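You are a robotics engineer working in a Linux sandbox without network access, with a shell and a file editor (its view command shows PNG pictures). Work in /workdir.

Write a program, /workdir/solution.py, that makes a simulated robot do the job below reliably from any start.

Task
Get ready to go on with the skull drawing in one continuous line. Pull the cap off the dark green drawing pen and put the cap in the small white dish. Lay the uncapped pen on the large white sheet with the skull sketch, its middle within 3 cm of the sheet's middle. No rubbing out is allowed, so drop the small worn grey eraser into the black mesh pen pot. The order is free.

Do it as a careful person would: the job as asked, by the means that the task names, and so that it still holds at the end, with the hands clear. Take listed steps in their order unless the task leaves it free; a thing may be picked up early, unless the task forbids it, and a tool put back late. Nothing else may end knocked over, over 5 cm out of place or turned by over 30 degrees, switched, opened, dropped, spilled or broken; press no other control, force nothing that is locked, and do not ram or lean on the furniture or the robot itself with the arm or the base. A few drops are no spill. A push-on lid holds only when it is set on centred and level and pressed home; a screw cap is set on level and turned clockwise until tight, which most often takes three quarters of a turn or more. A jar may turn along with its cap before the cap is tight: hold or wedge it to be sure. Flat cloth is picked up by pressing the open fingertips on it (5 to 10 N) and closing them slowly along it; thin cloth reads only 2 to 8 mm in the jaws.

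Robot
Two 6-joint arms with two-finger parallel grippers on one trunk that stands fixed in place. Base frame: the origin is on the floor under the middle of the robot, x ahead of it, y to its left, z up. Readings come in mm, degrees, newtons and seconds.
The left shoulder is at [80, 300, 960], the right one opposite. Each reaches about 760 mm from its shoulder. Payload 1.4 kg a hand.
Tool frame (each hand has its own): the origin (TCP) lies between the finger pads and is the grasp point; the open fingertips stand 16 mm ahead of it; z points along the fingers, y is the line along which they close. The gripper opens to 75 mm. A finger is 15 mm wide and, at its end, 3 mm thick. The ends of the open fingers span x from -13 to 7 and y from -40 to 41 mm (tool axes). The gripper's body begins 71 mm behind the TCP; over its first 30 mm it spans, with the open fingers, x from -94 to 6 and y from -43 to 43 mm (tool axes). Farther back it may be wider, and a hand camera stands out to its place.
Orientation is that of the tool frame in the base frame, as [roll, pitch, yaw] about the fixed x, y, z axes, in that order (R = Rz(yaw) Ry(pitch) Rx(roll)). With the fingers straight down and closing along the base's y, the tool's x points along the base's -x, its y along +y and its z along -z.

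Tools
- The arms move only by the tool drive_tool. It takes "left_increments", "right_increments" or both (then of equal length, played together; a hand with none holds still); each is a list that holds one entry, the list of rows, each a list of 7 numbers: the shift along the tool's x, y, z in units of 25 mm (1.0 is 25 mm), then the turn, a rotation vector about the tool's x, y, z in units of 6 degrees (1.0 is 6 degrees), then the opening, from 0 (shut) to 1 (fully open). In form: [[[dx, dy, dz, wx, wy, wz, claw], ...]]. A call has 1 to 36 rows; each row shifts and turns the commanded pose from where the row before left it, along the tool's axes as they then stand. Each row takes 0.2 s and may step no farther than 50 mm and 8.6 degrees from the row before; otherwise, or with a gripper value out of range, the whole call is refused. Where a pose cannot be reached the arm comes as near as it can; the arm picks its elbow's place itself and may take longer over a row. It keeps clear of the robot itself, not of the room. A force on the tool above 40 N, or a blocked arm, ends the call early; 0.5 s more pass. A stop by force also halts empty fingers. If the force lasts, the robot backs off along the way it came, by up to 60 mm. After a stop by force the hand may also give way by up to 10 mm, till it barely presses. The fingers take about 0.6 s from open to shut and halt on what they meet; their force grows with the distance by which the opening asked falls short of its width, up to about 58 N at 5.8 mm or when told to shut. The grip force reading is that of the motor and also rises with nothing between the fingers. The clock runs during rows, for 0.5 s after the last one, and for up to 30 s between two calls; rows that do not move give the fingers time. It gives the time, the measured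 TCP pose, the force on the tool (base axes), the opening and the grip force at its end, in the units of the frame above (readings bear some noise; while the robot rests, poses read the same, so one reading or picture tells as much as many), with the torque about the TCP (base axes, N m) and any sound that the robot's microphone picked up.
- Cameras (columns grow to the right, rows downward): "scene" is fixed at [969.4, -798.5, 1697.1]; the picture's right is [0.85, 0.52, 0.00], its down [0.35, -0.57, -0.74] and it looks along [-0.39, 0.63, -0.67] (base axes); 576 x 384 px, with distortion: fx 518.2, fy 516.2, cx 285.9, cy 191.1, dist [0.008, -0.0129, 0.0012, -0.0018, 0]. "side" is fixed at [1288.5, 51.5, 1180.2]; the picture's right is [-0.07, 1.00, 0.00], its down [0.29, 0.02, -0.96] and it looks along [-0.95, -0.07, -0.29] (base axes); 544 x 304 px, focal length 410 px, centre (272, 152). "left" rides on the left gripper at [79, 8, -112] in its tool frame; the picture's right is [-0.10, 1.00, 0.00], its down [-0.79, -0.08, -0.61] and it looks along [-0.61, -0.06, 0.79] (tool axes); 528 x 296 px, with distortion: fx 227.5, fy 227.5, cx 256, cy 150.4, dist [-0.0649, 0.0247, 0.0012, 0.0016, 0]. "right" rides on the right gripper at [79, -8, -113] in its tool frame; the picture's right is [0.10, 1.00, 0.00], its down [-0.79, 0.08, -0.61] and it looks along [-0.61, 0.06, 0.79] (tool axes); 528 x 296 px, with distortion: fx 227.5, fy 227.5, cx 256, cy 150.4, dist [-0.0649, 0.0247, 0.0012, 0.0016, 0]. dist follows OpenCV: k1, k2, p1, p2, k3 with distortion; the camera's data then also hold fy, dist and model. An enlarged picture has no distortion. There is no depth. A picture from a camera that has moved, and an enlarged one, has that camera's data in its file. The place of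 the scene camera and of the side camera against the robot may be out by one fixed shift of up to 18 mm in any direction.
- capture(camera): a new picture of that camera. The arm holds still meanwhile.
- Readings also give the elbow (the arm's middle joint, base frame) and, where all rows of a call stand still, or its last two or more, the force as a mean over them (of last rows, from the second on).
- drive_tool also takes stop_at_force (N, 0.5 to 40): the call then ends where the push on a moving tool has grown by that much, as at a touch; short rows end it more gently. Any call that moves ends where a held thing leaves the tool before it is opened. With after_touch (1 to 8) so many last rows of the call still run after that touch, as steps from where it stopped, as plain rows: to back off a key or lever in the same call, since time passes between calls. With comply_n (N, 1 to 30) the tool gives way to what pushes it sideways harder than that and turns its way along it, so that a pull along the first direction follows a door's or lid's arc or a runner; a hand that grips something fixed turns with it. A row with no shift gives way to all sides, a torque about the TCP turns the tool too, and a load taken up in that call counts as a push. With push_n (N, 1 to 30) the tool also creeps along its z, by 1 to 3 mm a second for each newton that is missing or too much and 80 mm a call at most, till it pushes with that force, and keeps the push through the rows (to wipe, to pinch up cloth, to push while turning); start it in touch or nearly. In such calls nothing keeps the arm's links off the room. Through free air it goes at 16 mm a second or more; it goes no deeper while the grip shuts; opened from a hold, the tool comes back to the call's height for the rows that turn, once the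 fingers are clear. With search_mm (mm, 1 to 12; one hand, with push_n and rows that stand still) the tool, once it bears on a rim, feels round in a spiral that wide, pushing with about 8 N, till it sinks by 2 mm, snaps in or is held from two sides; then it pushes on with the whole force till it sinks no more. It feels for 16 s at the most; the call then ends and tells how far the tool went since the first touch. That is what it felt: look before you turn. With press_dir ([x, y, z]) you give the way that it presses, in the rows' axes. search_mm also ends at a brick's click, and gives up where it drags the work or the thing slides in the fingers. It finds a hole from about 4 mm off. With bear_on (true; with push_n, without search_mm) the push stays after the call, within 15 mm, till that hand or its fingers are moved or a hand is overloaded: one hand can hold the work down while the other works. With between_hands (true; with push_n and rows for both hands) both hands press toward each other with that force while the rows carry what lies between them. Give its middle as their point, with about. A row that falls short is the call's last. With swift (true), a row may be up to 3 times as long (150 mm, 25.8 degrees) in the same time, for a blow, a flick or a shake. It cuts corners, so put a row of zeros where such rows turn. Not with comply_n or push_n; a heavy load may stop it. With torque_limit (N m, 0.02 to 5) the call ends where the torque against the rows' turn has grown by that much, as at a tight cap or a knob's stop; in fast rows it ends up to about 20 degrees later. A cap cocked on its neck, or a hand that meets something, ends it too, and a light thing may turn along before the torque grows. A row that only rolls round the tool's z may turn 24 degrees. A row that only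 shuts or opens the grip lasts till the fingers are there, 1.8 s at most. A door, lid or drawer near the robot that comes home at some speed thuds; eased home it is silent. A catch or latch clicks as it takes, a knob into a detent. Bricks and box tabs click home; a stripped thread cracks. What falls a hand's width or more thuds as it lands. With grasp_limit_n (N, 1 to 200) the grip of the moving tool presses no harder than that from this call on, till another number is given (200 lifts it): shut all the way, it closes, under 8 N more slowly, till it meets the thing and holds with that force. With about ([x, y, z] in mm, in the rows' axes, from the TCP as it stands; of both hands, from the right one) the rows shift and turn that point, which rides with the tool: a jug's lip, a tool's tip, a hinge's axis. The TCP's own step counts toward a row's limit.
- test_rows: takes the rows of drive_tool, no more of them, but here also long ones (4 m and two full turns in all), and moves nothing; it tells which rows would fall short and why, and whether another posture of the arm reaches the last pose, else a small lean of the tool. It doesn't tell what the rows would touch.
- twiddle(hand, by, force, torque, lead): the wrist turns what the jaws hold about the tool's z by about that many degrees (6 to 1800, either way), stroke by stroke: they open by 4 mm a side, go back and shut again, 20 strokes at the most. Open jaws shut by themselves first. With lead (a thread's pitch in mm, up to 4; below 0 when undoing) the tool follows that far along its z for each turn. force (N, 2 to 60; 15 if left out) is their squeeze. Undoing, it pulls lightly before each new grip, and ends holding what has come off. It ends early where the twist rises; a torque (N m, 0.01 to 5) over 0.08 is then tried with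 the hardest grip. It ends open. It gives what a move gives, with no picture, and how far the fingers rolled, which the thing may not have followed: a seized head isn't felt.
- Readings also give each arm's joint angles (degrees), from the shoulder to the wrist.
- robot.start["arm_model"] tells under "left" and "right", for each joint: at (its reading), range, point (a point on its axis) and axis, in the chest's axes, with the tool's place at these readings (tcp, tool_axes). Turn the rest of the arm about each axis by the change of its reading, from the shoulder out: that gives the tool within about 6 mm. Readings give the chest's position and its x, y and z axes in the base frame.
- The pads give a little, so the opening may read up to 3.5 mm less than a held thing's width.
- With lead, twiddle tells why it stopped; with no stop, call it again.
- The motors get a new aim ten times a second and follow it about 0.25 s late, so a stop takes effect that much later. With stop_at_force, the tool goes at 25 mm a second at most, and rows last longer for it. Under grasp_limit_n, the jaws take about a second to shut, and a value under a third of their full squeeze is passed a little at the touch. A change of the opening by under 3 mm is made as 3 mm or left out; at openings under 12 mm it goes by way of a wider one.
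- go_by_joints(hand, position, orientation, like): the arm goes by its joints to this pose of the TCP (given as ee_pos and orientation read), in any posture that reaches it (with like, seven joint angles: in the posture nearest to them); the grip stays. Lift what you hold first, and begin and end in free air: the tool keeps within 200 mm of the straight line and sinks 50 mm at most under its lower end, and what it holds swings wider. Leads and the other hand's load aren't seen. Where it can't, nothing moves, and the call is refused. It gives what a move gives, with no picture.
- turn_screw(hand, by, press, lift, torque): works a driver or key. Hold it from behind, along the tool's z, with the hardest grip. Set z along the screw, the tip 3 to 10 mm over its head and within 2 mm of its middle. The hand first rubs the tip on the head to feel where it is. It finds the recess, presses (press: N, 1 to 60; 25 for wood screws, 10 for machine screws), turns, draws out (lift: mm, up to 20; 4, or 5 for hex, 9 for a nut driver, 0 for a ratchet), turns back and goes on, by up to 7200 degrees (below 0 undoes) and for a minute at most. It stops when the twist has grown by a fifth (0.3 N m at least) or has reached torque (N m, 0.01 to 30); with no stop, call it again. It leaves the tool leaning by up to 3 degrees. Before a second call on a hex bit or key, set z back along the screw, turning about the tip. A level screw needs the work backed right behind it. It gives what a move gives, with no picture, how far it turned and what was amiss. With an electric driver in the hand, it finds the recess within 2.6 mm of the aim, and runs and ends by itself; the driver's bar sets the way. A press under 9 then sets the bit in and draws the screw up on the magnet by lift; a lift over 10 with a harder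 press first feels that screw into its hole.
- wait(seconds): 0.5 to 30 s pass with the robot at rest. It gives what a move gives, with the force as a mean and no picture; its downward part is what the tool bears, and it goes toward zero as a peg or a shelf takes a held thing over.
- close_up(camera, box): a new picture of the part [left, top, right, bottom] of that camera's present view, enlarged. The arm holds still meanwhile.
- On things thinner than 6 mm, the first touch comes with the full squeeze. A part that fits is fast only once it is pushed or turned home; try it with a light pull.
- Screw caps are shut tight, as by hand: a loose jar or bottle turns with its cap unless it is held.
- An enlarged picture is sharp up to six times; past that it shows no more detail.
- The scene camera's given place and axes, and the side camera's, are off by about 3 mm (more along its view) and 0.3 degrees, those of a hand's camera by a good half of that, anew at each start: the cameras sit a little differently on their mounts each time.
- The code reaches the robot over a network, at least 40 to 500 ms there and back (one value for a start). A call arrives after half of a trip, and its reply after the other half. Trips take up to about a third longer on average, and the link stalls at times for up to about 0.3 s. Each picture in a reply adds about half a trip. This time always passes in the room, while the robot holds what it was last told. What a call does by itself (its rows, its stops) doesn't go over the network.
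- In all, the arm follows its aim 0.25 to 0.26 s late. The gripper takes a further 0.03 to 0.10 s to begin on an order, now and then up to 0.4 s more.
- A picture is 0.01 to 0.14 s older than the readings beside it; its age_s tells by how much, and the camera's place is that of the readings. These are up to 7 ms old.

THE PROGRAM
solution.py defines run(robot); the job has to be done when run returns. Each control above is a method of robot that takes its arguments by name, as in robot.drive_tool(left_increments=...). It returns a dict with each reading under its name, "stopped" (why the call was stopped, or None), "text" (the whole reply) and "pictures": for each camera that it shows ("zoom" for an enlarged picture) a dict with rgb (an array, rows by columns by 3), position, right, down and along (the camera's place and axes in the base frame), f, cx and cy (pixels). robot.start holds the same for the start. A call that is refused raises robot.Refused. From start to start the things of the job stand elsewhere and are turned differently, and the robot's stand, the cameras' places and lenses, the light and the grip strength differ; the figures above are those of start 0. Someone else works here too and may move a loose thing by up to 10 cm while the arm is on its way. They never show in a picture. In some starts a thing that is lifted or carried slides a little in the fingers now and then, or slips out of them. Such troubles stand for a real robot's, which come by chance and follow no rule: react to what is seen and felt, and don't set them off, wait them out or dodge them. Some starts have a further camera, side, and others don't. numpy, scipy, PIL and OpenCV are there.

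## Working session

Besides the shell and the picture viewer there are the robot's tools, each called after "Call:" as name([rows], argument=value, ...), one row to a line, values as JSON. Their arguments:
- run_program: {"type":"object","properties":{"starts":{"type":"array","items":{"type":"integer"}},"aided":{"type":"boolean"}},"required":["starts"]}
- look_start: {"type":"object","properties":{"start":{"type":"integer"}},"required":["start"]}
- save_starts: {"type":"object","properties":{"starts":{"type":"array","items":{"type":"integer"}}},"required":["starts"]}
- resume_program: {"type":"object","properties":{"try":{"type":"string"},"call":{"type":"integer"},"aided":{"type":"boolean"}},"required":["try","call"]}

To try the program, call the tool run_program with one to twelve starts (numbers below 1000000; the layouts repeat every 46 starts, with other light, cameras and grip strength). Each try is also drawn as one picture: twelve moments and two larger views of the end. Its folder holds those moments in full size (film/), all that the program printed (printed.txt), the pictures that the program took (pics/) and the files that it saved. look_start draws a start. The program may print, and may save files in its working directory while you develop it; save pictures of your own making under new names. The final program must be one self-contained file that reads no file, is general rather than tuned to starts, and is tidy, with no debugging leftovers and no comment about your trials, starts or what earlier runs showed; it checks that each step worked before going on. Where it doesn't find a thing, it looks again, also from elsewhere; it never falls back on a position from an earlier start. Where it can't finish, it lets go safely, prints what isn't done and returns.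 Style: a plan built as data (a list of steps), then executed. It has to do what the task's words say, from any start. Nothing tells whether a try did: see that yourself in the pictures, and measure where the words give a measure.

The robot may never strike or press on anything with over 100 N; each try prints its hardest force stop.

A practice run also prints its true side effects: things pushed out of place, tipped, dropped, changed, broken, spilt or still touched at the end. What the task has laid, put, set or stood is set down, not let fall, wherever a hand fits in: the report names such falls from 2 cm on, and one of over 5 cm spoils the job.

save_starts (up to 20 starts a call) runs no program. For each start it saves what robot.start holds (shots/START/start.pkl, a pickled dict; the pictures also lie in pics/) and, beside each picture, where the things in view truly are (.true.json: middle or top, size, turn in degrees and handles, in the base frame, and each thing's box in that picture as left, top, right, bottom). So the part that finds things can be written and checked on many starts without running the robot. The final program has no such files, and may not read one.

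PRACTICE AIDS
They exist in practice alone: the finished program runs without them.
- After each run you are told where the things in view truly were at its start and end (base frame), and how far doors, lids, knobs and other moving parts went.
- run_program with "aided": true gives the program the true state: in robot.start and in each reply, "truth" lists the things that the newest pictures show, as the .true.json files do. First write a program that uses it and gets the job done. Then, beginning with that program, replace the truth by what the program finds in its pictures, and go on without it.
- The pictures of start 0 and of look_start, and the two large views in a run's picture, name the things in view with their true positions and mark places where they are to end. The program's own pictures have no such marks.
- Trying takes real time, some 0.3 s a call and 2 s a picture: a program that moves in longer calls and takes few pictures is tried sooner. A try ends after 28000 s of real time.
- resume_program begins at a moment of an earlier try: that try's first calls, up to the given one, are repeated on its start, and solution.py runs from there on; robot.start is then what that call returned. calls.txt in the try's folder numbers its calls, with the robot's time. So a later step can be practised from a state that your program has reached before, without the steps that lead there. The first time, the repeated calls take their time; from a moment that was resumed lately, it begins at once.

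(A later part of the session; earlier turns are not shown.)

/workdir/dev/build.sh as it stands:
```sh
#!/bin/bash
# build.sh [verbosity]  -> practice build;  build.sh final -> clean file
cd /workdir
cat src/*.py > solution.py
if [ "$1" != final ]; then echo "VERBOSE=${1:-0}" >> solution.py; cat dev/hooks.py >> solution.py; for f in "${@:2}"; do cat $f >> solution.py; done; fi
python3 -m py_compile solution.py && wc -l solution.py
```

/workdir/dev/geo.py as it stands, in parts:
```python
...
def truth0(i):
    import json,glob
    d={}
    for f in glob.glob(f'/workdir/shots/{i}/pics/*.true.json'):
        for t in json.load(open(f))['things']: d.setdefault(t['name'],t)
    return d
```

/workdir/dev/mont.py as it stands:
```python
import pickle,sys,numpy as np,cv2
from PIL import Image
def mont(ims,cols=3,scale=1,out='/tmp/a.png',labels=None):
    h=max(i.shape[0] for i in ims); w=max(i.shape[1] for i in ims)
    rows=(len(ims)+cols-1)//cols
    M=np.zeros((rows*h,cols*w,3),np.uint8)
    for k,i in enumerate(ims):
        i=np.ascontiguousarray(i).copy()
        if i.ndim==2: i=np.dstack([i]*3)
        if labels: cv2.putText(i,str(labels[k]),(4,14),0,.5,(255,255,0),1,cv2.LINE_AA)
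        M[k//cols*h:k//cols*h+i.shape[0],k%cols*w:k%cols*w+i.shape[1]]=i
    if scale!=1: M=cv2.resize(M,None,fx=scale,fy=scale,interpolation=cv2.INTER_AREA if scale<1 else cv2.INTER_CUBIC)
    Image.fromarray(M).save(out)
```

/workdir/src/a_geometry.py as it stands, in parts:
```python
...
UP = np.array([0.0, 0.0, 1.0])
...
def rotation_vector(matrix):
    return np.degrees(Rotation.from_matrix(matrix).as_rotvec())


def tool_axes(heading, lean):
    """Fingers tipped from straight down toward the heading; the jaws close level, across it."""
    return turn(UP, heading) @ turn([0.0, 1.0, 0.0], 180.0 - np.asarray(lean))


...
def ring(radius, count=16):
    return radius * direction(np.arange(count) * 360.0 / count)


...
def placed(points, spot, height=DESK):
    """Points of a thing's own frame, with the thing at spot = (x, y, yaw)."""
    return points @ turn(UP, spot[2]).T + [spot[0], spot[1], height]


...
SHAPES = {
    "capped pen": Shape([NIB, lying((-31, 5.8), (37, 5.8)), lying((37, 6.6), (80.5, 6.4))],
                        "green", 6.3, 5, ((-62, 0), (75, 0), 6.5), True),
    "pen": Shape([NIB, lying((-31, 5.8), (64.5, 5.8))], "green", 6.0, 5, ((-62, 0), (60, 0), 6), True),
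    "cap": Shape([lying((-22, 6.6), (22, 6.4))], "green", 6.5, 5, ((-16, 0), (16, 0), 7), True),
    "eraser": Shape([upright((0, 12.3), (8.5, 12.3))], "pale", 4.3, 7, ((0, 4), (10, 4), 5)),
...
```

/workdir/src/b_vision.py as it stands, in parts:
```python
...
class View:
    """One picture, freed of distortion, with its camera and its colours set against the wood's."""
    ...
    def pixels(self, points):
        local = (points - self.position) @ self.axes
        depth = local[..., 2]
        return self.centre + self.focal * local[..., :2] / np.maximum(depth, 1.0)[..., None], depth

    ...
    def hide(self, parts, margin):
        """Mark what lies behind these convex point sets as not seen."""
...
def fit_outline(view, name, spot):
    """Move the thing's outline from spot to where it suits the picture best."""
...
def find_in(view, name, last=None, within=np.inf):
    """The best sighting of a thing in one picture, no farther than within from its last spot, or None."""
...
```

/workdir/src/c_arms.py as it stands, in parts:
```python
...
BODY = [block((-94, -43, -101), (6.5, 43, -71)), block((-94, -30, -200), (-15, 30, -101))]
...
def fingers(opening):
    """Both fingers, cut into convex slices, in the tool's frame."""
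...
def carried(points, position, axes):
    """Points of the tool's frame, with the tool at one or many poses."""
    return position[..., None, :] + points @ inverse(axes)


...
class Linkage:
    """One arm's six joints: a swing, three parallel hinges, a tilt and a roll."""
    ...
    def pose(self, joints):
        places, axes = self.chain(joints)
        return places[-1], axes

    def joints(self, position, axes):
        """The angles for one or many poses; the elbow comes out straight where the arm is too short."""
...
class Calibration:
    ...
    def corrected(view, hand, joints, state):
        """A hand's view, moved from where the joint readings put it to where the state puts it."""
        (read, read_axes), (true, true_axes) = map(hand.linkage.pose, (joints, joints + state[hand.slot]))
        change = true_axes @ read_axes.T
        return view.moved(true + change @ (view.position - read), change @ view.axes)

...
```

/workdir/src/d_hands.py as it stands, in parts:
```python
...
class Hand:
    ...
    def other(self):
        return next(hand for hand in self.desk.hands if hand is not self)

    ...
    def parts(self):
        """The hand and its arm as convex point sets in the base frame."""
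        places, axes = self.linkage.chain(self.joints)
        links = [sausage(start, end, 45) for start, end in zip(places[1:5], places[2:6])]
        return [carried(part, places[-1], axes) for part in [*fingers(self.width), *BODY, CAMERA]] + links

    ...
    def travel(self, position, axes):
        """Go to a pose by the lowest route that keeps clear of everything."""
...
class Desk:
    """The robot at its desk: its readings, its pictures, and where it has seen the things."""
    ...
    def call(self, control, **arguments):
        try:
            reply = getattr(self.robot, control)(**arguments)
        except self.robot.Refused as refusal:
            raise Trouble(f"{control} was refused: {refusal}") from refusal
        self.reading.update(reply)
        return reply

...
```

Call:
run_program(starts=[0], aided=true)

```text
start 0: the program ran to its end; ended at 5 s after 3 calls; force stops 0; side effects: none; picture: runs/005_start0/film.png
truly, at the start (base frame, mm): drawing pen middle [411.0, 12.0, 756.0], turned 133.0 degrees; mixing dish middle [247.0, 267.0, 765.0], turned -172.0 degrees; drawing sheet middle [639.0, 209.0, 750.0], its own corners [[390.0, 250.0, 750.0], [679.0, -42.0, 758.0], [890.0, 169.0, 754.0], [593.0, 465.0, 754.0]], 100% lying open; worn eraser middle [601.0, -166.0, 754.0], turned -173.0 degrees; pen pot middle [707.0, -190.0, 799.0], turned -112.0 degrees; blank sheet middle [441.0, 527.0, 750.0], its own corners [[262.0, 500.0, 750.0], [407.0, 349.0, 753.0], [620.0, 555.0, 757.0], [475.0, 706.0, 750.0]], 100% lying open; brown wrapping paper middle [297.0, 514.0, 752.0], its own corners [[133.0, 507.0, 750.0], [330.0, 389.0, 752.0], [475.0, 516.0, 753.0], [217.0, 689.0, 756.0]], 100% lying open; buff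 packing paper middle [318.0, 542.0, 752.0], its own corners [[117.0, 575.0, 756.0], [341.0, 357.0, 760.0], [509.0, 515.0, 761.0], [286.0, 745.0, 756.0]], 100% lying open; pen cap middle [367.0, -27.0, 756.0], turned 133.0 degrees; white pastel pencil middle [640.0, 547.0, 754.0], turned -52.0 degrees; model skull middle [782.0, 496.0, 826.0], turned -5.0 degrees
truly, at the end (base frame, mm): drawing pen middle [411.0, 12.0, 756.0], turned 133.0 degrees; mixing dish middle [247.0, 267.0, 765.0], turned -172.0 degrees; drawing sheet middle [639.0, 209.0, 750.0], its own corners [[390.0, 250.0, 750.0], [679.0, -42.0, 758.0], [890.0, 169.0, 754.0], [593.0, 465.0, 754.0]], 100% lying open; worn eraser middle [601.0, -166.0, 754.0], turned -173.0 degrees; pen pot middle [707.0, -190.0, 799.0], turned -112.0 degrees; brown wrapping paper middle [297.0, 514.0, 752.0], its own corners [[133.0, 507.0, 750.0], [330.0, 389.0, 752.0], [475.0, 516.0, 753.0], [217.0, 689.0, 756.0]], 100% lying open; buff packing paper middle [318.0, 542.0, 752.0], its own corners [[117.0, 575.0, 756.0], [341.0, 357.0, 760.0], [509.0, 515.0, 761.0], [286.0, 745.0, 756.0]], 100% lying open; blank sheet middle [441.0, 527.0, 750.0], its own corners [[262.0, 500.0, 750.0], [407.0, 349.0, 753.0], [620.0, 555.0, 757.0], [475.0, 706.0, 750.0]], 100% lying open; white pastel pencil middle [640.0, 547.0, 754.0], turned -52.0 degrees; turntable plate middle [594.0, 764.0, 788.0], turned to -0.0 degrees (shut 0.0, open 360.0)
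truly, parts that move: turntable plate turns from 0 (shut) to 360 (open) degrees: -0 at the start, -0 to -0 on the way, -0 at the end
Traceback (most recent call last):
  File "solution.py", line 1240, in run
    try: _run(robot)
         ~~~~^^^^^^^
  File "solution.py", line 1181, in run
    job.survey()
    ~~~~~~~~~~^^
  File "solution.py", line 1231, in g
    try: return f(self, *a, **k)
                ~^^^^^^^^^^^^^^^
  File "solution.py", line 1146, in survey
    views = [desk.scene_view(), *desk.tiles()]
             ~~~~~~~~~~~~~~~^^
  File "solution.py", line 870, in scene_view
    picture = self.call("capture", camera="scene")["pictures"]["scene"]
              ~~~~~~~~~^^^^^^^^^^^^^^^^^^^^^^^^^^^
  File "solution.py", line 1211, in call
    say(' ', NCALL[0], r['t'], control, kw.get('camera'), 'pic', len(LOG) - 1, level=3)
                       ~^^^^^
KeyError: 't'

calls 3 pics 1 cpu 0
```

```bash
cd /workdir; sed -i "s/say(' ', NCALL\[0\], r\['t'\], control/say(' ', NCALL[0], control/" dev/hooks.py; sed -i 's/the {self.name} hand can.t get at the {name}/the {hand.name} hand can'"'"'t get at the {name}/' src/e_job.py; dev/build.sh 0
```

```text
1244 solution.py
```

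Call:
run_program(starts=[0], aided=true)

```text
start 0: the program ran to its end; ended at 36 s after 31 calls; force stops 0; side effects: none; picture: runs/006_start0/film.png
truly, at the start (base frame, mm): drawing pen middle [411.0, 12.0, 756.0], turned 133.0 degrees; mixing dish middle [247.0, 267.0, 765.0], turned -172.0 degrees; drawing sheet middle [639.0, 209.0, 750.0], its own corners [[390.0, 250.0, 750.0], [679.0, -42.0, 758.0], [890.0, 169.0, 754.0], [593.0, 465.0, 754.0]], 100% lying open; worn eraser middle [601.0, -166.0, 754.0], turned -173.0 degrees; pen pot middle [707.0, -190.0, 799.0], turned -112.0 degrees; blank sheet middle [441.0, 527.0, 750.0], its own corners [[262.0, 500.0, 750.0], [407.0, 349.0, 753.0], [620.0, 555.0, 757.0], [475.0, 706.0, 750.0]], 100% lying open; brown wrapping paper middle [297.0, 514.0, 752.0], its own corners [[133.0, 507.0, 750.0], [330.0, 389.0, 752.0], [475.0, 516.0, 753.0], [217.0, 689.0, 756.0]], 100% lying open; buff packing paper middle [318.0, 542.0, 752.0], its own corners [[117.0, 575.0, 756.0], [341.0, 357.0, 760.0], [509.0, 515.0, 761.0], [286.0, 745.0, 756.0]], 100% lying open; pen cap middle [367.0, -27.0, 756.0], turned 133.0 degrees; white pastel pencil middle [640.0, 547.0, 754.0], turned -52.0 degrees; model skull middle [782.0, 496.0, 826.0], turned -5.0 degrees
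truly, at the end (base frame, mm): drawing pen middle [411.0, 12.0, 756.0], turned 133.0 degrees; mixing dish middle [247.0, 267.0, 765.0], turned -172.0 degrees; drawing sheet middle [639.0, 209.0, 750.0], its own corners [[390.0, 250.0, 750.0], [679.0, -42.0, 758.0], [890.0, 169.0, 754.0], [593.0, 465.0, 754.0]], 100% lying open; worn eraser middle [601.0, -166.0, 754.0], turned -173.0 degrees; pen pot middle [707.0, -190.0, 799.0], turned -112.0 degrees; brown wrapping paper middle [297.0, 514.0, 752.0], its own corners [[133.0, 507.0, 750.0], [330.0, 389.0, 752.0], [475.0, 516.0, 753.0], [217.0, 689.0, 756.0]], 100% lying open; buff packing paper middle [318.0, 542.0, 752.0], its own corners [[117.0, 575.0, 756.0], [341.0, 357.0, 760.0], [509.0, 515.0, 761.0], [286.0, 745.0, 756.0]], 100% lying open; blank sheet middle [441.0, 527.0, 750.0], its own corners [[262.0, 500.0, 750.0], [407.0, 349.0, 753.0], [620.0, 555.0, 757.0], [475.0, 706.0, 750.0]], 100% lying open; graphite pencil middle [805.0, -5.0, 754.0], turned 43.0 degrees; pen cap middle [367.0, -27.0, 756.0], turned 133.0 degrees; dip pen middle [843.0, -44.0, 754.0], turned 140.0 degrees; ink brush middle [890.0, -77.0, 754.0], turned -50.0 degrees; ruler middle [930.0, -138.0, 751.0], turned 47.0 degrees; white pastel pencil middle [640.0, 547.0, 754.0], turned -52.0 degrees; turntable plate middle [594.0, 764.0, 788.0], turned to -0.0 degrees (shut 0.0, open 360.0)
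truly, parts that move: turntable plate turns from 0 (shut) to 360 (open) degrees: -0 at the start, -0 to -0 on the way, -0 at the end
!! call 31 take the right hand is held up above its aim
Traceback (most recent call last):
  File "solution.py", line 1240, in run
    try: _run(robot)
         ~~~~^^^^^^^
  File "solution.py", line 1182, in run
    job.move_to("eraser", "pot")
    ~~~~~~~~~~~^^^^^^^^^^^^^^^^^
  File "solution.py", line 1134, in move_to
    hand = self.holder(name) or self.fetch(name, target)
                                ~~~~~~~~~~^^^^^^^^^^^^^^
  File "solution.py", line 1231, in g
    try: return f(self, *a, **k)
                ~^^^^^^^^^^^^^^^
  File "solution.py", line 1068, in fetch
    self.take(hand, name, grips, extra)
    ~~~~~~~~~^^^^^^^^^^^^^^^^^^^^^^^^^^
  File "solution.py", line 1231, in g
    try: return f(self, *a, **k)
                ~^^^^^^^^^^^^^^^
  File "solution.py", line 1041, in take
    hand.touch_down(position, axes)
    ~~~~~~~~~~~~~~~^^^^^^^^^^^^^^^^
  File "solution.py", line 799, in touch_down
    raise Trouble(f"the {self.name} hand is held up above its aim")
<run_path>.Trouble: the right hand is held up above its aim

calls 31 pics 16 cpu 5
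```

```bash
cd /workdir; cat $(ls -d runs/* | tail -1)/trace.txt | grep -v -E "capture|close_up" | cut -c1-190
```

```text
survey
  1 2.2 l n7 [300.1 480.1 948.3] lean 0.5 roll 0.0 F [3.3, 2.1, -0.8] w 74.9 0.1   
  2 4.3 r n7 [ 301.1 -482.1  947.1] lean 0.4 roll -0.2 F [2.4, 0.0, -1.2] w 74.9 0.0   
   see sheet pic 4 [642.  209.4 -45.2] 0.94/1.00 ('true', [639.0, 209.0, 750.0])
   see dish pic 4 [246.6 270.2   0. ] 0.69/1.00 ('true', [247.0, 267.0, 765.0])
   see dish pic 5 [245.4 270.2   0. ] 0.85/1.00 ('true', [247.0, 267.0, 765.0])
   see pot pic 5 [ 707.6 -189.3    0. ] 0.75/1.00 ('true', [707.0, -190.0, 799.0])
   see pot pic 6 [ 708.1 -189.3    0. ] 0.79/1.00 ('true', [707.0, -190.0, 799.0])
   see eraser pic 6 [ 600.  -166.4    0. ] 0.82/1.00 ('true', [601.0, -166.0, 754.0])
   see eraser pic 7 [ 600.  -166.4    0. ] 0.83/1.00 ('true', [601.0, -166.0, 754.0])
   see capped pen pic 7 [ 411.    14.1 -138.8] 0.74/1.00 ('true', [411.0, 12.0, 756.0])
   see capped pen pic 8 [ 409.1   13.4 -138.6] 0.81/1.00 ('true', [411.0, 12.0, 756.0])
   cal l True [1.5 0.9 1.1] s [ 1.8  0.5 -1.9]
   cal r True [-7.1 -1.2 -0.3] s [-5.1  0.8 -1.9]
fetch eraser pot
   see eraser pic 9 [ 595.6 -166.8    0. ] 0.82/1.00 ('true', [601.0, -166.0, 754.0])
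   see eraser pic 10 [ 595.6 -166.8    0. ] 0.83/1.00 ('true', [601.0, -166.0, 754.0])
take right eraser
  14 13.1 r n1 [ 295.  -478.6  947.8] lean 3.6 roll 1.7 F [2.5, -0.7, 1.1] w 52.1 0.1   
  15 17.2 r n16 [ 590.1 -162.2  894.5] lean 32.3 roll 0.4 F [2.1, 0.6, 0.6] w 52.1 0.0   
   cal r True [-2.  -4.  -0.4] s [-9.5 -1.2 -4.2]
   see eraser pic 11 None ('true', [601.0, -166.0, 754.0])
   see pot pic 12 [ 699.6 -193.2    0. ] 0.75/1.00 ('true', [707.0, -190.0, 799.0])
   see sheet pic 12 [634.  205.9 -45.9] 0.95/0.88 ('true', [639.0, 209.0, 750.0])
   see dish pic 12 None ('true', [247.0, 267.0, 765.0])
   see eraser pic 12 [ 592.1 -170.4    0. ] 0.82/1.00 ('true', [601.0, -166.0, 754.0])
  18 20.8 r n6 [ 589.6 -164.7  811.7] lean 32.2 roll 0.4 F [1.4, 0.0, 1.7] w 52.1 0.1   
   cal r True [ 0.9 -1.7  0.2] s [-9.7 -1.6 -4.4]
   see eraser pic 13 [ 597.4 -174.6    0. ] 0.56/1.00 ('true', [601.0, -166.0, 754.0])
  20 23.1 r n3 [ 592.6 -170.1  784.1] lean 32.3 roll 0.2 F [-0.4, 0.8, 2.2] w 52.1 0.1   
  21 24.1 r n1 [ 589.4 -172.4  777.2] lean 31.7 roll -0.5 F [-8.7, -3.1, 0.7] w 52.1 0.1   
  22 25.1 r n1 [ 590.8 -174.   777.8] lean 31.9 roll -0.4 F [-7.7, -2.3, 0.2] w 52.1 0.0   
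  23 26.1 r n1 [ 592.8 -173.   781. ] lean 32.1 roll -0.1 F [-3.2, -1.6, 0.7] w 52.1 0.0   
   cal r True [ 0.2  1.3 -0.3] s [-9.8 -1.5 -4.9]
   see eraser pic 14 None ('true', [601.0, -166.0, 754.0])
   see pot pic 15 [ 700.  -193.4    0. ] 0.75/0.99 ('true', [707.0, -190.0, 799.0])
   see sheet pic 15 [633.9 204.8 -45.2] 0.94/0.97 ('true', [639.0, 209.0, 750.0])
   see dish pic 15 [240.4 264.    0. ] 0.72/1.00 ('true', [247.0, 267.0, 765.0])
   see eraser pic 15 [ 592.7 -171.7    0. ] 0.80/0.63 ('true', [601.0, -166.0, 754.0])
  26 28.6 r n1 [ 587.3 -170.8  775.6] lean 31.5 roll -0.6 F [10.1, 3.9, -3.1] w 52.1 0.2   
  27 29.6 r n1 [ 587.6 -170.1  780.7] lean 31.8 roll -0.2 F [4.2, 1.5, -1.6] w 52.1 0.0   
  28 30.8 r n1 [ 586.5 -169.5  780.8] lean 31.9 roll 0.1 F [-1.6, -2.2, -1.0] w 52.1 0.0   
  29 33.0 r n9 [ 589.6 -167.5  779.5] lean 32.6 roll 0.8 F [-2.6, -1.8, 0.2] w 52.1 0.1 {'stop_at_force': 6} stopped in row 7 (right hand): the force on the tool changed by as much as was as
  30 34.8 r n8 [ 589.5 -166.6  777.5] lean 32.5 roll 0.8 F [1.1, -0.3, -0.8] w 52.1 0.1 {'stop_at_force': 6} stopped in row 5 (right hand): the force on the tool changed by as much as was as
  31 35.9 r n8 [ 589.  -166.9  778.6] lean 32.2 roll 0.6 F [0.0, -0.7, 0.1] w 52.1 0.1 {'stop_at_force': 6} stopped in row 2 (right hand): the force on the tool changed by as much as was ask
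!! call 31 take the right hand is held up above its aim
```

```bash
cd /workdir; cat > dev/show.py <<'E'
import sys,pickle,glob,cv2,numpy as np
sys.path.insert(0,'/workdir/dev')
from mont import mont
def load(run):
    d=sorted(glob.glob(f'/workdir/runs/{run}*'))[-1]; L=pickle.load(open(d+'/log.pkl','rb'))
    for e in L: e['pic']['rgb']=cv2.imdecode(e['pic']['rgb'],1)
    return L
if __name__=='__main__':
    L=load(sys.argv[1]); idx=[int(a) for a in sys.argv[2].split(',')]
    mont([L[i]['pic']['rgb'] for i in idx],cols=int(sys.argv[3]) if len(sys.argv)>3 else 2,scale=float(sys.argv[4]) if len(sys.argv)>4 else 1,labels=idx)
E
python3 dev/show.py 006 11,13,14,15; tail -1 runs/006_start0/trace.txt; grep "^  31" runs/006_start0/trace.txt
```

```text
!! call 31 take the right hand is held up above its aim  31 35.9 r n8 [ 589.  -166.9  778.6] lean 32.2 roll 0.6 F [0.0, -0.7, 0.1] w 52.1 0.1 {'stop_at_force': 6} stopped in row 2 (right hand): the force on the tool changed by as much as was asked; the commanded pose now lies on the row's line, as far along as the tool got 
```

View /tmp/a.png

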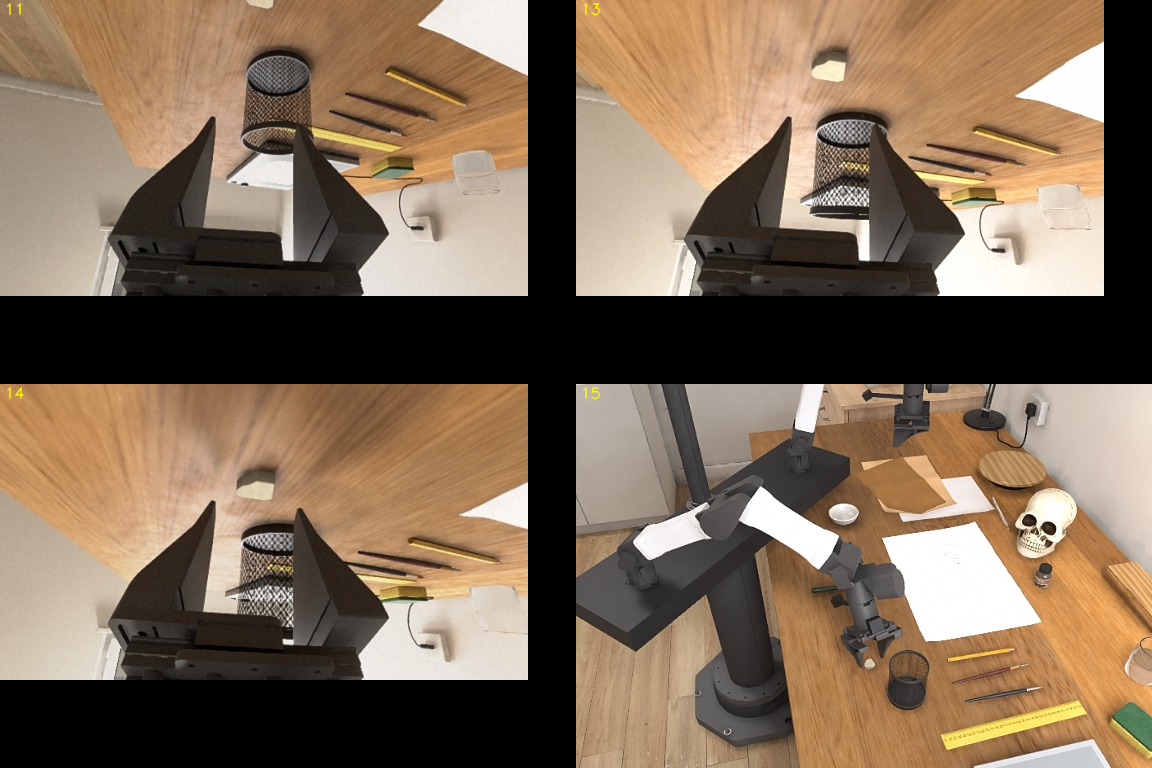

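```bash
cd /workdir; cat > dev/p1.py <<'E'
def _run(robot):
    d=Desk(robot); h=d.hands[1]
    h.travel(np.array([520,-120,790.]),tool_axes(20,32)); R=h.pose[1]
    def step(v,n=1,**kw):
        p0=h.pose[0]; R=h.pose[1]
        r=d.call('drive_tool',right_increments=[[[*map(float,R.T@np.array(v)/25/n),0,0,0,0.5]]*n],**kw)
        print(v,n,'->',h.pose[0]-p0,'z %.1f'%h.pose[0][2],r['right_ft_force'],r['right_ft_torque'],(r['stopped'] or '')[:30])
    for v in [(0,0,0),(0,0,0),(0,0,-2),(0,0,-2),(0,0,-2),(0,0,2),(0,0,2),(0,0,2),(2,0,0),(2,0,0),(-2,0,0),(-2,0,0),(-2,0,0),(0,2,0),(0,2,0),(0,-2,0),(0,-2,0)]: step(v)
    for v in [(0,0,5),(0,0,5),(0,0,-5),(0,0,-5),(5,0,0),(-5,0,0)]: step(v,4)
    for k in range(11): step((0,0,-3),2)
    step((0,0,20),3)
    step((0,0,-22),6,stop_at_force=14)
    print(d.reading['text'][-900:])
E
dev/build.sh 0 dev/p1.py
```

```text
1257 solution.py
```

Call:
run_program(starts=[0])

```text
start 0: the program ran to its end; ended at 46 s after 37 calls; force stops 0; side effects: none; picture: runs/007_start0/film.png
truly, at the start (base frame, mm): drawing pen middle [411.0, 12.0, 756.0], turned 133.0 degrees; mixing dish middle [247.0, 267.0, 765.0], turned -172.0 degrees; drawing sheet middle [639.0, 209.0, 750.0], its own corners [[390.0, 250.0, 750.0], [679.0, -42.0, 758.0], [890.0, 169.0, 754.0], [593.0, 465.0, 754.0]], 100% lying open; worn eraser middle [601.0, -166.0, 754.0], turned -173.0 degrees; pen pot middle [707.0, -190.0, 799.0], turned -112.0 degrees; blank sheet middle [441.0, 527.0, 750.0], its own corners [[262.0, 500.0, 750.0], [407.0, 349.0, 753.0], [620.0, 555.0, 757.0], [475.0, 706.0, 750.0]], 100% lying open; brown wrapping paper middle [297.0, 514.0, 752.0], its own corners [[133.0, 507.0, 750.0], [330.0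, 389.0, 752.0], [475.0, 516.0, 753.0], [217.0, 689.0, 756.0]], 100% lying open; buff packing paper middle [318.0, 542.0, 752.0], its own corners [[117.0, 575.0, 756.0], [341.0, 357.0, 760.0], [509.0, 515.0, 761.0], [286.0, 745.0, 756.0]], 100% lying open; pen cap middle [367.0, -27.0, 756.0], turned 133.0 degrees; white pastel pencil middle [640.0, 547.0, 754.0], turned -52.0 degrees; model skull middle [782.0, 496.0, 826.0], turned -5.0 degrees
truly, at the end (base frame, mm): drawing pen middle [411.0, 12.0, 756.0], turned 133.0 degrees; mixing dish middle [247.0, 267.0, 765.0], turned -172.0 degrees; drawing sheet middle [639.0, 209.0, 750.0], its own corners [[390.0, 250.0, 750.0], [679.0, -42.0, 758.0], [890.0, 169.0, 754.0], [593.0, 465.0, 754.0]], 100% lying open; worn eraser middle [601.0, -166.0, 754.0], turned -173.0 degrees; pen pot middle [707.0, -190.0, 799.0], turned -112.0 degrees; pen cap middle [367.0, -27.0, 756.0], turned 133.0 degrees; blank sheet middle [441.0, 527.0, 750.0], its own corners [[262.0, 500.0, 750.0], [407.0, 349.0, 753.0], [620.0, 555.0, 757.0], [475.0, 706.0, 750.0]], 100% lying open; brown wrapping paper middle [297.0, 514.0, 752.0], its own corners [[133.0, 507.0, 750.0], [330.0, 389.0, 752.0], [475.0, 516.0, 753.0], [217.0, 689.0, 756.0]], 100% lying open; buff packing paper middle [318.0, 542.0, 752.0], its own corners [[117.0, 575.0, 756.0], [341.0, 357.0, 760.0], [509.0, 515.0, 761.0], [286.0, 745.0, 756.0]], 100% lying open; graphite pencil middle [805.0, -5.0, 754.0], turned 43.0 degrees; dip pen middle [843.0, -44.0, 754.0], turned 140.0 degrees; white pastel pencil middle [640.0, 547.0, 754.0], turned -52.0 degrees; ink brush middle [890.0, -77.0, 754.0], turned -50.0 degrees; ruler middle [930.0, -138.0, 751.0], turned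 47.0 degrees; model skull middle [782.0, 496.0, 826.0], turned -5.0 degrees
1 -0.5] z 789.9 [-1.0, -1.3, 0.3] [0.01, -0.01, 0.06] 
(0, -2, 0) 1 -> [ 0.2 -0.6  0.5] z 790.4 [2.1, 0.2, -0.4] [0.02, 0.02, 0.03] 
(0, -2, 0) 1 -> [-0.4 -1.4 -0.9] z 789.5 [3.5, 0.7, 0.2] [0.05, 0.03, -0.01] 
(0, 0, 5) 4 -> [-0.6 -0.9  0.1] z 789.6 [2.7, 0.9, -1.8] [0.04, -0.01, 0.03] 
(0, 0, 5) 4 -> [-2.5 -0.9  1.6] z 791.2 [1.4, 0.3, -2.6] [0.01, -0.01, -0.03] 
(0, 0, -5) 4 -> [ 0.4  0.1 -0.3] z 790.9 [-1.2, 0.1, 0.0] [-0.04, 0.07, 0.0] 
(0, 0, -5) 4 -> [2.3 1.  0.8] z 791.7 [-0.4, -0.9, 1.7] [-0.04, 0.06, -0.02] 
(5, 0, 0) 4 -> [5.  1.4 2.3] z 794.0 [-5.3, -1.8, 1.7] [0.02, 0.0, -0.01] 
(-5, 0, 0) 4 -> [-3.8 -0.9 -3.3] z 790.7 [1.3, 1.3, 0.5] [0.02, 0.02, 0.0] 
(0, 0, -3) 2 -> [ 0.1  0.  -0.6] z 790.1 [-0.3, 0.1, 1.0] [0.04, 0.09, -0.04] 
(0, 0, -3) 2 -> [ 1.7  0.2 -0.1] z 790.0 [-2.5, -0.4, 1.1] [-0.02, 0.04, -0.01] 
(0, 0, -3) 2 -> [ 0.3 -0.2 -2.2] z 787.8 [0.5, -0.3, 1.6] [0.0, 0.06, -0.01] 
(0, 0, -3) 2 -> [-0.   0.6 -3.6] z 784.2 [-0.3, 0.6, 1.5] [-0.02, 0.06, -0.04] 
(0, 0, -3) 2 -> [ 0.2  0.3 -2.4] z 781.8 [0.1, 0.0, 1.4] [-0.01, 0.07, 0.0] 
(0, 0, -3) 2 -> [ 0.2  0.  -3.5] z 778.3 [-0.4, 0.9, 2.2] [0.02, 0.05, 0.0] 
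(0, 0, -3) 2 -> [-0.5 -0.7 -2.8] z 775.5 [0.1, -0.4, 2.1] [-0.02, 0.04, -0.04] 
(0, 0, -3) 2 -> [ 0.1 -0.1 -0.5] z 775.0 [-3.3, -0.7, 3.8] [-0.05, 0.1, -0.04] 
(0, 0, -3) 2 -> [-0.   0.1 -0. ] z 775.0 [-2.0, -0.8, 4.2] [-0.09, 0.12, -0.05] 
(0, 0, -3) 2 -> [ 0.   0.  -0.4] z 774.6 [-3.7, -1.0, 6.9] [-0.11, 0.05, -0.01] 
(0, 0, -3) 2 -> [-0.1 -0.  -0.3] z 774.3 [-5.4, -2.3, 8.1] [-0.14, 0.07, -0.07] 
(0, 0, 20) 3 -> [-0.1  0.2  2. ] z 776.3 [0.3, 0.0, -0.6] [0.01, -0.08, -0.03] 
(0, 0, -22) 6 -> [ 0.   0.7 -2.2] z 774.1 [-1.9, -0.5, 10.2] [-0.16, 0.21, -0.01] 
t: 45.8
left_ee_pos: [397.5, 300.3, 886.0]
left_orientation: [179.5, 0.1, 179.6]
left_ft_force: [-0.1, -0.1, 0.6]
left_ft_torque: [-0.03, 0.02, -0.01]
left_gripper_width: 74.9
left_gripper_force: 0.0
left_joint angles: [0.2, 26.7, 0.0, 93.1, 60.1, 90.5, -0.2]
left_elbow: [198.0, 299.0, 1195.8]
right_ee_pos: [520.3, -117.3, 774.1]
right_orientation: [179.9, 32.7, -160.1]
right_ft_force: [-1.9, -0.5, 10.2]
right_ft_torque: [-0.16, 0.21, -0.01]
right_gripper_width: 37.9
right_gripper_force: 0.1
right_joint angles: [21.8, 43.3, 0.0, 97.6, 6.5, 90.9, 1.6]
right_elbow: [246.8, -224.9, 1152.0]
right joints allow a turn about the tool's z of: [120.0, -120.0]
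chest position: [-0.0, 0.0, 960.0]
chest axes: [[1.0, 0.0, 0.0002], [0.0, 1.0, 0.0], [-0.0002, 0.0, 1.0]]
calls 37 pics 0 cpu 0
```

```bash
cd /workdir; head -17 runs/007_start0/printed.txt
```

```text
(0, 0, 0) 1 -> [0.5 0.4 0.2] z 797.2 [0.9, -0.1, 1.8] [-0.01, 0.05, 0.02] 
(0, 0, 0) 1 -> [0. 0. 0.] z 797.2 [0.0, 0.0, 2.8] [0.0, 0.04, -0.01] 
(0, 0, -2) 1 -> [-0.1  0.  -3.2] z 794.0 [0.0, -0.2, 1.8] [0.01, 0.06, 0.0] 
(0, 0, -2) 1 -> [ 0.8  0.1 -1.3] z 792.7 [-0.2, 0.0, 1.1] [0.0, 0.06, 0.03] 
(0, 0, -2) 1 -> [-0.1 -0.3 -1.5] z 791.2 [1.2, 0.0, 2.5] [-0.05, 0.09, -0.03] 
(0, 0, 2) 1 -> [-0.1  0.4  0.4] z 791.6 [-0.2, -0.4, 0.5] [0.04, -0.04, 0.02] 
(0, 0, 2) 1 -> [ 0.  -0.2  0. ] z 791.6 [0.2, 0.0, 1.0] [0.02, -0.08, 0.02] 
(0, 0, 2) 1 -> [-1.1 -0.3 -0.2] z 791.4 [-2.0, -0.4, -0.4] [0.01, -0.04, 0.0] 
(2, 0, 0) 1 -> [ 0.  -0.9 -0.1] z 791.3 [-6.3, -3.4, 1.0] [0.03, -0.08, -0.03] 
(2, 0, 0) 1 -> [3.1 1.  2.2] z 793.5 [-4.6, -1.3, 1.7] [0.04, -0.03, -0.01] 
(-2, 0, 0) 1 -> [-0.1  0.5  0.2] z 793.7 [-1.1, -0.1, 1.3] [0.01, -0.02, -0.02] 
(-2, 0, 0) 1 -> [-1.4 -0.  -0.5] z 793.2 [2.1, 0.6, 1.5] [0.03, 0.01, 0.01] 
(-2, 0, 0) 1 -> [-3.  -0.7 -2.9] z 790.3 [1.8, 0.4, 0.6] [-0.01, 0.04, 0.03] 
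(0, 2, 0) 1 -> [-0.7  1.4  0.1] z 790.4 [0.6, -0.1, 0.0] [0.01, 0.01, 0.06] 
(0, 2, 0) 1 -> [-0.7  2.1 -0.5] z 789.9 [-1.0, -1.3, 0.3] [0.01, -0.01, 0.06] 
(0, -2, 0) 1 -> [ 0.2 -0.6  0.5] z 790.4 [2.1, 0.2, -0.4] [0.02, 0.02, 0.03] 
(0, -2, 0) 1 -> [-0.4 -1.4 -0.9] z 789.5 [3.5, 0.7, 0.2] [0.05, 0.03, -0.01] 
```

```bash
cd /workdir; python3 - <<'E'
import sys; sys.path.insert(0,'dev')
from show import load
import pickle
exec(''.join(open(f'src/{f}.py').read() for f in('a_geometry','b_vision','c_arms')))
np.set_printoptions(suppress=True,linewidth=190,precision=2)
L=load('006'); S=pickle.load(open('shots/0/start.pkl','rb')); k=Linkage(S['arm_model']['right'],S['chest position'])
for i in (11,13,14):
    e=L[i]; r=e['read']; p=np.array(r['right_ee_pos']); R=Rotation.from_euler('xyz',r['right_orientation'],degrees=True).as_matrix()
    q=k.joints(p,R); p1,R1=k.pose(q+e['state'][9:]); print(p,p1-p,e['state'][9:],rotation_vector(R1@R.T))
p=np.array([520.3,-117.3,775]);R=Rotation.from_euler('xyz',[179.9,32.7,-160.1],degrees=True).as_matrix()
p1,R1=k.pose(k.joints(p,R)+e['state'][9:]); print(p1,(carried(np.vstack(fingers(38)),p1,R1))[:,2].min())
E
```

```text
[ 595.9 -154.1  903.9] [ -7.78 -12.04  -9.77] [-1.47  0.97 -0.73  3.14 -1.77  0.21] [ 0.53  3.67 -0.92]
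[ 597.8 -152.5  821.7] [ -7.26 -13.94  -9.74] [-1.7   1.07 -0.99  3.28 -1.89  0.05] [ 0.56  3.72 -0.95]
[ 600.5 -159.   790.8] [ -7.5  -12.63 -10.16] [-1.6   1.23 -1.24  3.38 -1.99  0.  ] [ 0.66  3.76 -0.77]
[ 514.44 -127.99  766.1 ] 748.3149875650071
```

```bash
cd /workdir; cat > dev/off.py <<'E'
import sys,pickle,glob,types; sys.path.insert(0,'/workdir/dev')
from show import load
from mont import mont
exec(''.join(open(f).read() for f in sorted(glob.glob('/workdir/src/*.py'))))
np.set_printoptions(suppress=True,linewidth=190,precision=2)
TN = {'capped pen': 'drawing pen', 'pen': 'drawing pen', 'cap': 'pen cap', 'eraser': 'worn eraser', 'dish': 'mixing dish', 'pot': 'pen pot', 'sheet': 'drawing sheet'}
S0=pickle.load(open('/workdir/shots/0/start.pkl','rb'))
def view_of(e):
    d=Desk(types.SimpleNamespace(start={**S0,**e['read']})); d.calibration.state=e['state']; v=View(e['pic'])
    if e['cam']=='scene':
        v.position+=e['state'][:3]
        for h in d.hands: v.hide(h.parts(),8)
        return v
    h=d.hands[e['cam']=='right']; q=h.read_joints
    v.hide([carried(p,*h.linkage.pose(q)) for p in fingers(h.width)+BODY],2)
    v=d.calibration.corrected(v,h,q,e['state']); v.hide(h.other.parts(),6); return v
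def draw(e,v,items):
    im=e['pic']['rgb'].copy()
    if e['pic'].get('dist') is not None:
        K=np.diag([*v.focal,1.]);K[:2,2]=v.centre; im=cv2.undistort(im,K,np.array(e['pic']['dist'],float))
    im[v.clear<.5]=im[v.clear<.5]*.7+np.array([0,0,70])
    for n,s in items:
        for p in SHAPES[n].parts: cv2.polylines(im,[cv2.convexHull(np.int32(v.pixels(placed(p,s))[0]*16))],True,(255,0,255),1,cv2.LINE_AA,4)
    return im
def chans(e):
    r,g,b=np.moveaxis(np.log(cv2.GaussianBlur(e['pic']['rgb'].astype(np.float32),(0,0),.7)+4),-1,0)
    w,rd=r-b,r-g; wood=(w>.5)&(rd>.17); wood&=w>np.percentile(w[wood],70)-.15
    n=[np.median(c[wood]) for c in(w,rd,g)]; plain=(n[0]-w)/.7
    return plain,g-n[2],n[1]-rd-.3*plain,n[1]-rd
E
python3 - <<'E'
exec(open('/workdir/dev/off.py').read())
L=load('006'); ims=[]
for i in (13,14):
    e=L[i]; v=view_of(e); s=fit_outline(v,'eraser',e['spots']['eraser']); print(s.spot,s.match,s.seen)
    c=chans(e); x,y=np.int32(v.pixels(np.r_[s.spot[:2],754])[0]); sl=np.s_[y-35:y+35,x-45:x+45]
    print([a[y-16:y+17:4,x] for a in c])
    ims+=[draw(e,v,[('eraser',s.spot)])[sl]]+[np.uint8(255*np.clip(a,0,1))[sl] for a in(c[0],c[1]/2+.5,c[3]*3,v.maps['pale'])]
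mont(ims,5,2.5)
E
```

```text
[ 596.32 -173.53    0.  ] 0.5502745 1.0
[array([0.48, 0.43, 0.67, 0.68, 0.69, 0.69, 0.7 , 0.31, 0.3 ], dtype=float32), array([-0.51, -0.36,  0.49,  0.52,  0.52,  0.51,  0.53,  0.08,  0.09], dtype=float32), array([ 0.02,  0.02,  0.04,  0.04,  0.04,  0.04,  0.04, -0.02, -0.03], dtype=float32), array([0.17, 0.15, 0.24, 0.25, 0.25, 0.25, 0.25, 0.07, 0.06], dtype=float32)]
[ 602.64 -174.6     0.  ] 0.40283263 1.0
[array([0.42, 0.66, 0.68, 0.67, 0.67, 0.64, 0.4 , 0.39, 0.32], dtype=float32), array([-0.41,  0.36,  0.46,  0.45,  0.44,  0.44,  0.13,  0.2 ,  0.09], dtype=float32), array([ 0.03,  0.03,  0.04,  0.04,  0.04,  0.03, -0.04, -0.03, -0.04], dtype=float32), array([0.16, 0.23, 0.25, 0.24, 0.24, 0.22, 0.08, 0.09, 0.05], dtype=float32)]
```

View /tmp/a.png

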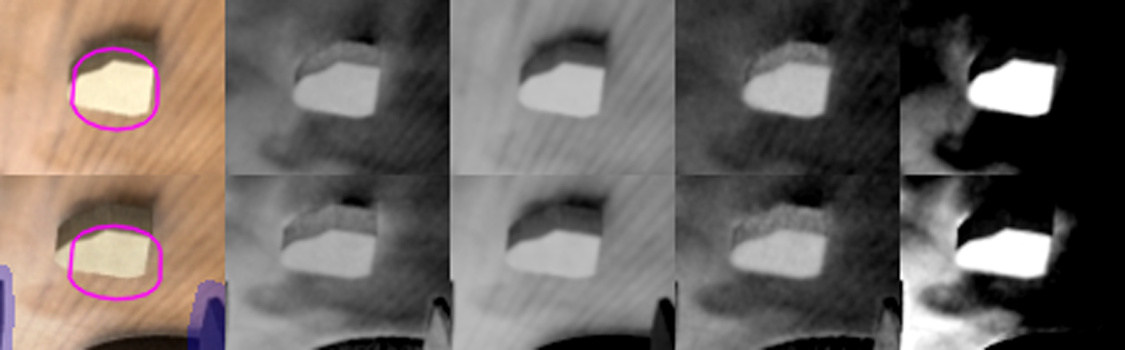

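```bash
cd /workdir; python3 - <<'E'
exec(open('/workdir/dev/off.py').read())
from geo import truth0
# colour statistics on the start pictures: eraser top, wood round it, dish
for i in range(20):
    S=pickle.load(open(f'shots/{i}/start.pkl','rb')); e=dict(pic=S['pictures']['scene']); v=View(e['pic']); c=chans(e)
    s=find_in(v,'eraser'); T=truth0(i)
    def at(P): 
        p=np.int32(np.round(v.pixels(P)[0])); return np.array([a[p[:,1],p[:,0]] for a in c])
    a=np.median(at(placed(ring(3)+8*UP,s.spot)),1); w=at(placed(ring(30),s.spot))
    off=s.spot[:2]-T['worn eraser']['centre'][:2]
    d=fit_outline(v,'dish',np.r_[np.array(T['mixing dish']['centre'][:2])+off,0]) if 'mixing dish' in T else None
    print(i,'top',a[[0,1,3]],'wood80',np.percentile(w,80,axis=1)[[0,1,3]],'dish',None if d is None else (round(float(d.match),2),np.percentile(at(placed(ring(25)+25*UP,d.spot)),[10,50],axis=1)[:,[0,1,3]].ravel()))
E
```

```text
0 top [0.89 0.62 0.29] wood80 [ 0.02 -0.01 -0.  ] dish (0.69, array([1.03, 0.44, 0.3 , 1.05, 0.51, 0.31]))
1 top [0.84 0.62 0.28] wood80 [0.12 0.03 0.02] dish (0.68, array([1.02, 0.53, 0.3 , 1.03, 0.66, 0.31]))
2 top [0.79 0.61 0.26] wood80 [0.02 0.1  0.01] dish (0.69, array([0.95, 0.1 , 0.28, 0.97, 0.47, 0.29]))
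3 top [0.82 0.71 0.27] wood80 [-0.03  0.15 -0.  ] dish (0.69, array([0.99, 0.44, 0.3 , 1.01, 0.58, 0.3 ]))
4 top [0.8  0.68 0.26] wood80 [0.01 0.15 0.01] dish (0.68, array([0.99, 0.52, 0.3 , 1.  , 0.77, 0.3 ]))
5 top [0.78 0.63 0.26] wood80 [0.09 0.02 0.02] dish (0.64, array([0.97, 0.58, 0.29, 0.98, 0.69, 0.3 ]))
6 top [0.82 0.58 0.27] wood80 [0.1  0.08 0.03] dish (0.65, array([1.  , 0.54, 0.29, 1.02, 0.66, 0.3 ]))
7 top [0.83 0.69 0.27] wood80 [-0.01  0.16  0.  ] dish (0.68, array([1.01, 0.55, 0.3 , 1.01, 0.63, 0.3 ]))
8 top [0.79 0.68 0.26] wood80 [0.07 0.08 0.  ] dish (0.69, array([0.97, 0.35, 0.29, 0.98, 0.56, 0.29]))
9 top [0.79 0.6  0.26] wood80 [ 0.13 -0.02  0.02] dish (0.55, array([0.95, 0.38, 0.29, 0.99, 0.72, 0.3 ]))
10 top [0.8  0.62 0.26] wood80 [0.06 0.   0.01] dish (0.65, array([ 0.93, -0.22,  0.27,  0.96,  0.46,  0.29]))
11 top [0.81 0.65 0.27] wood80 [0.03 0.05 0.  ] dish (0.68, array([0.97, 0.56, 0.29, 0.99, 0.64, 0.3 ]))
12 top [0.85 0.63 0.28] wood80 [0.06 0.08 0.02] dish (0.67, array([1.  , 0.58, 0.29, 1.03, 0.62, 0.31]))
13 top [0.82 0.68 0.26] wood80 [0.05 0.16 0.02] dish (0.75, array([1.  , 0.41, 0.3 , 1.01, 0.61, 0.3 ]))
14 top [0.84 0.63 0.28] wood80 [ 0.06 -0.03  0.01] dish (0.6, array([0.99, 0.42, 0.29, 1.01, 0.55, 0.3 ]))
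15 top [0.79 0.71 0.27] wood80 [-0.05  0.19  0.  ] dish (0.65, array([0.95, 0.53, 0.29, 0.97, 0.64, 0.3 ]))
16 top [0.8  0.71 0.26] wood80 [0.02 0.12 0.  ] dish (0.72, array([0.96, 0.45, 0.29, 1.  , 0.57, 0.3 ]))
17 top [0.81 0.74 0.27] wood80 [-0.01  0.18 -0.  ] dish (0.62, array([0.95, 0.47, 0.28, 0.99, 0.59, 0.29]))
18 top [0.83 0.59 0.27] wood80 [ 0.07 -0.05  0.01] dish (0.69, array([1.01, 0.51, 0.3 , 1.03, 0.63, 0.31]))
19 top [0.85 0.59 0.28] wood80 [-0.01 -0.02 -0.01] dish (0.67, array([1.  , 0.53, 0.29, 1.05, 0.61, 0.31]))
```

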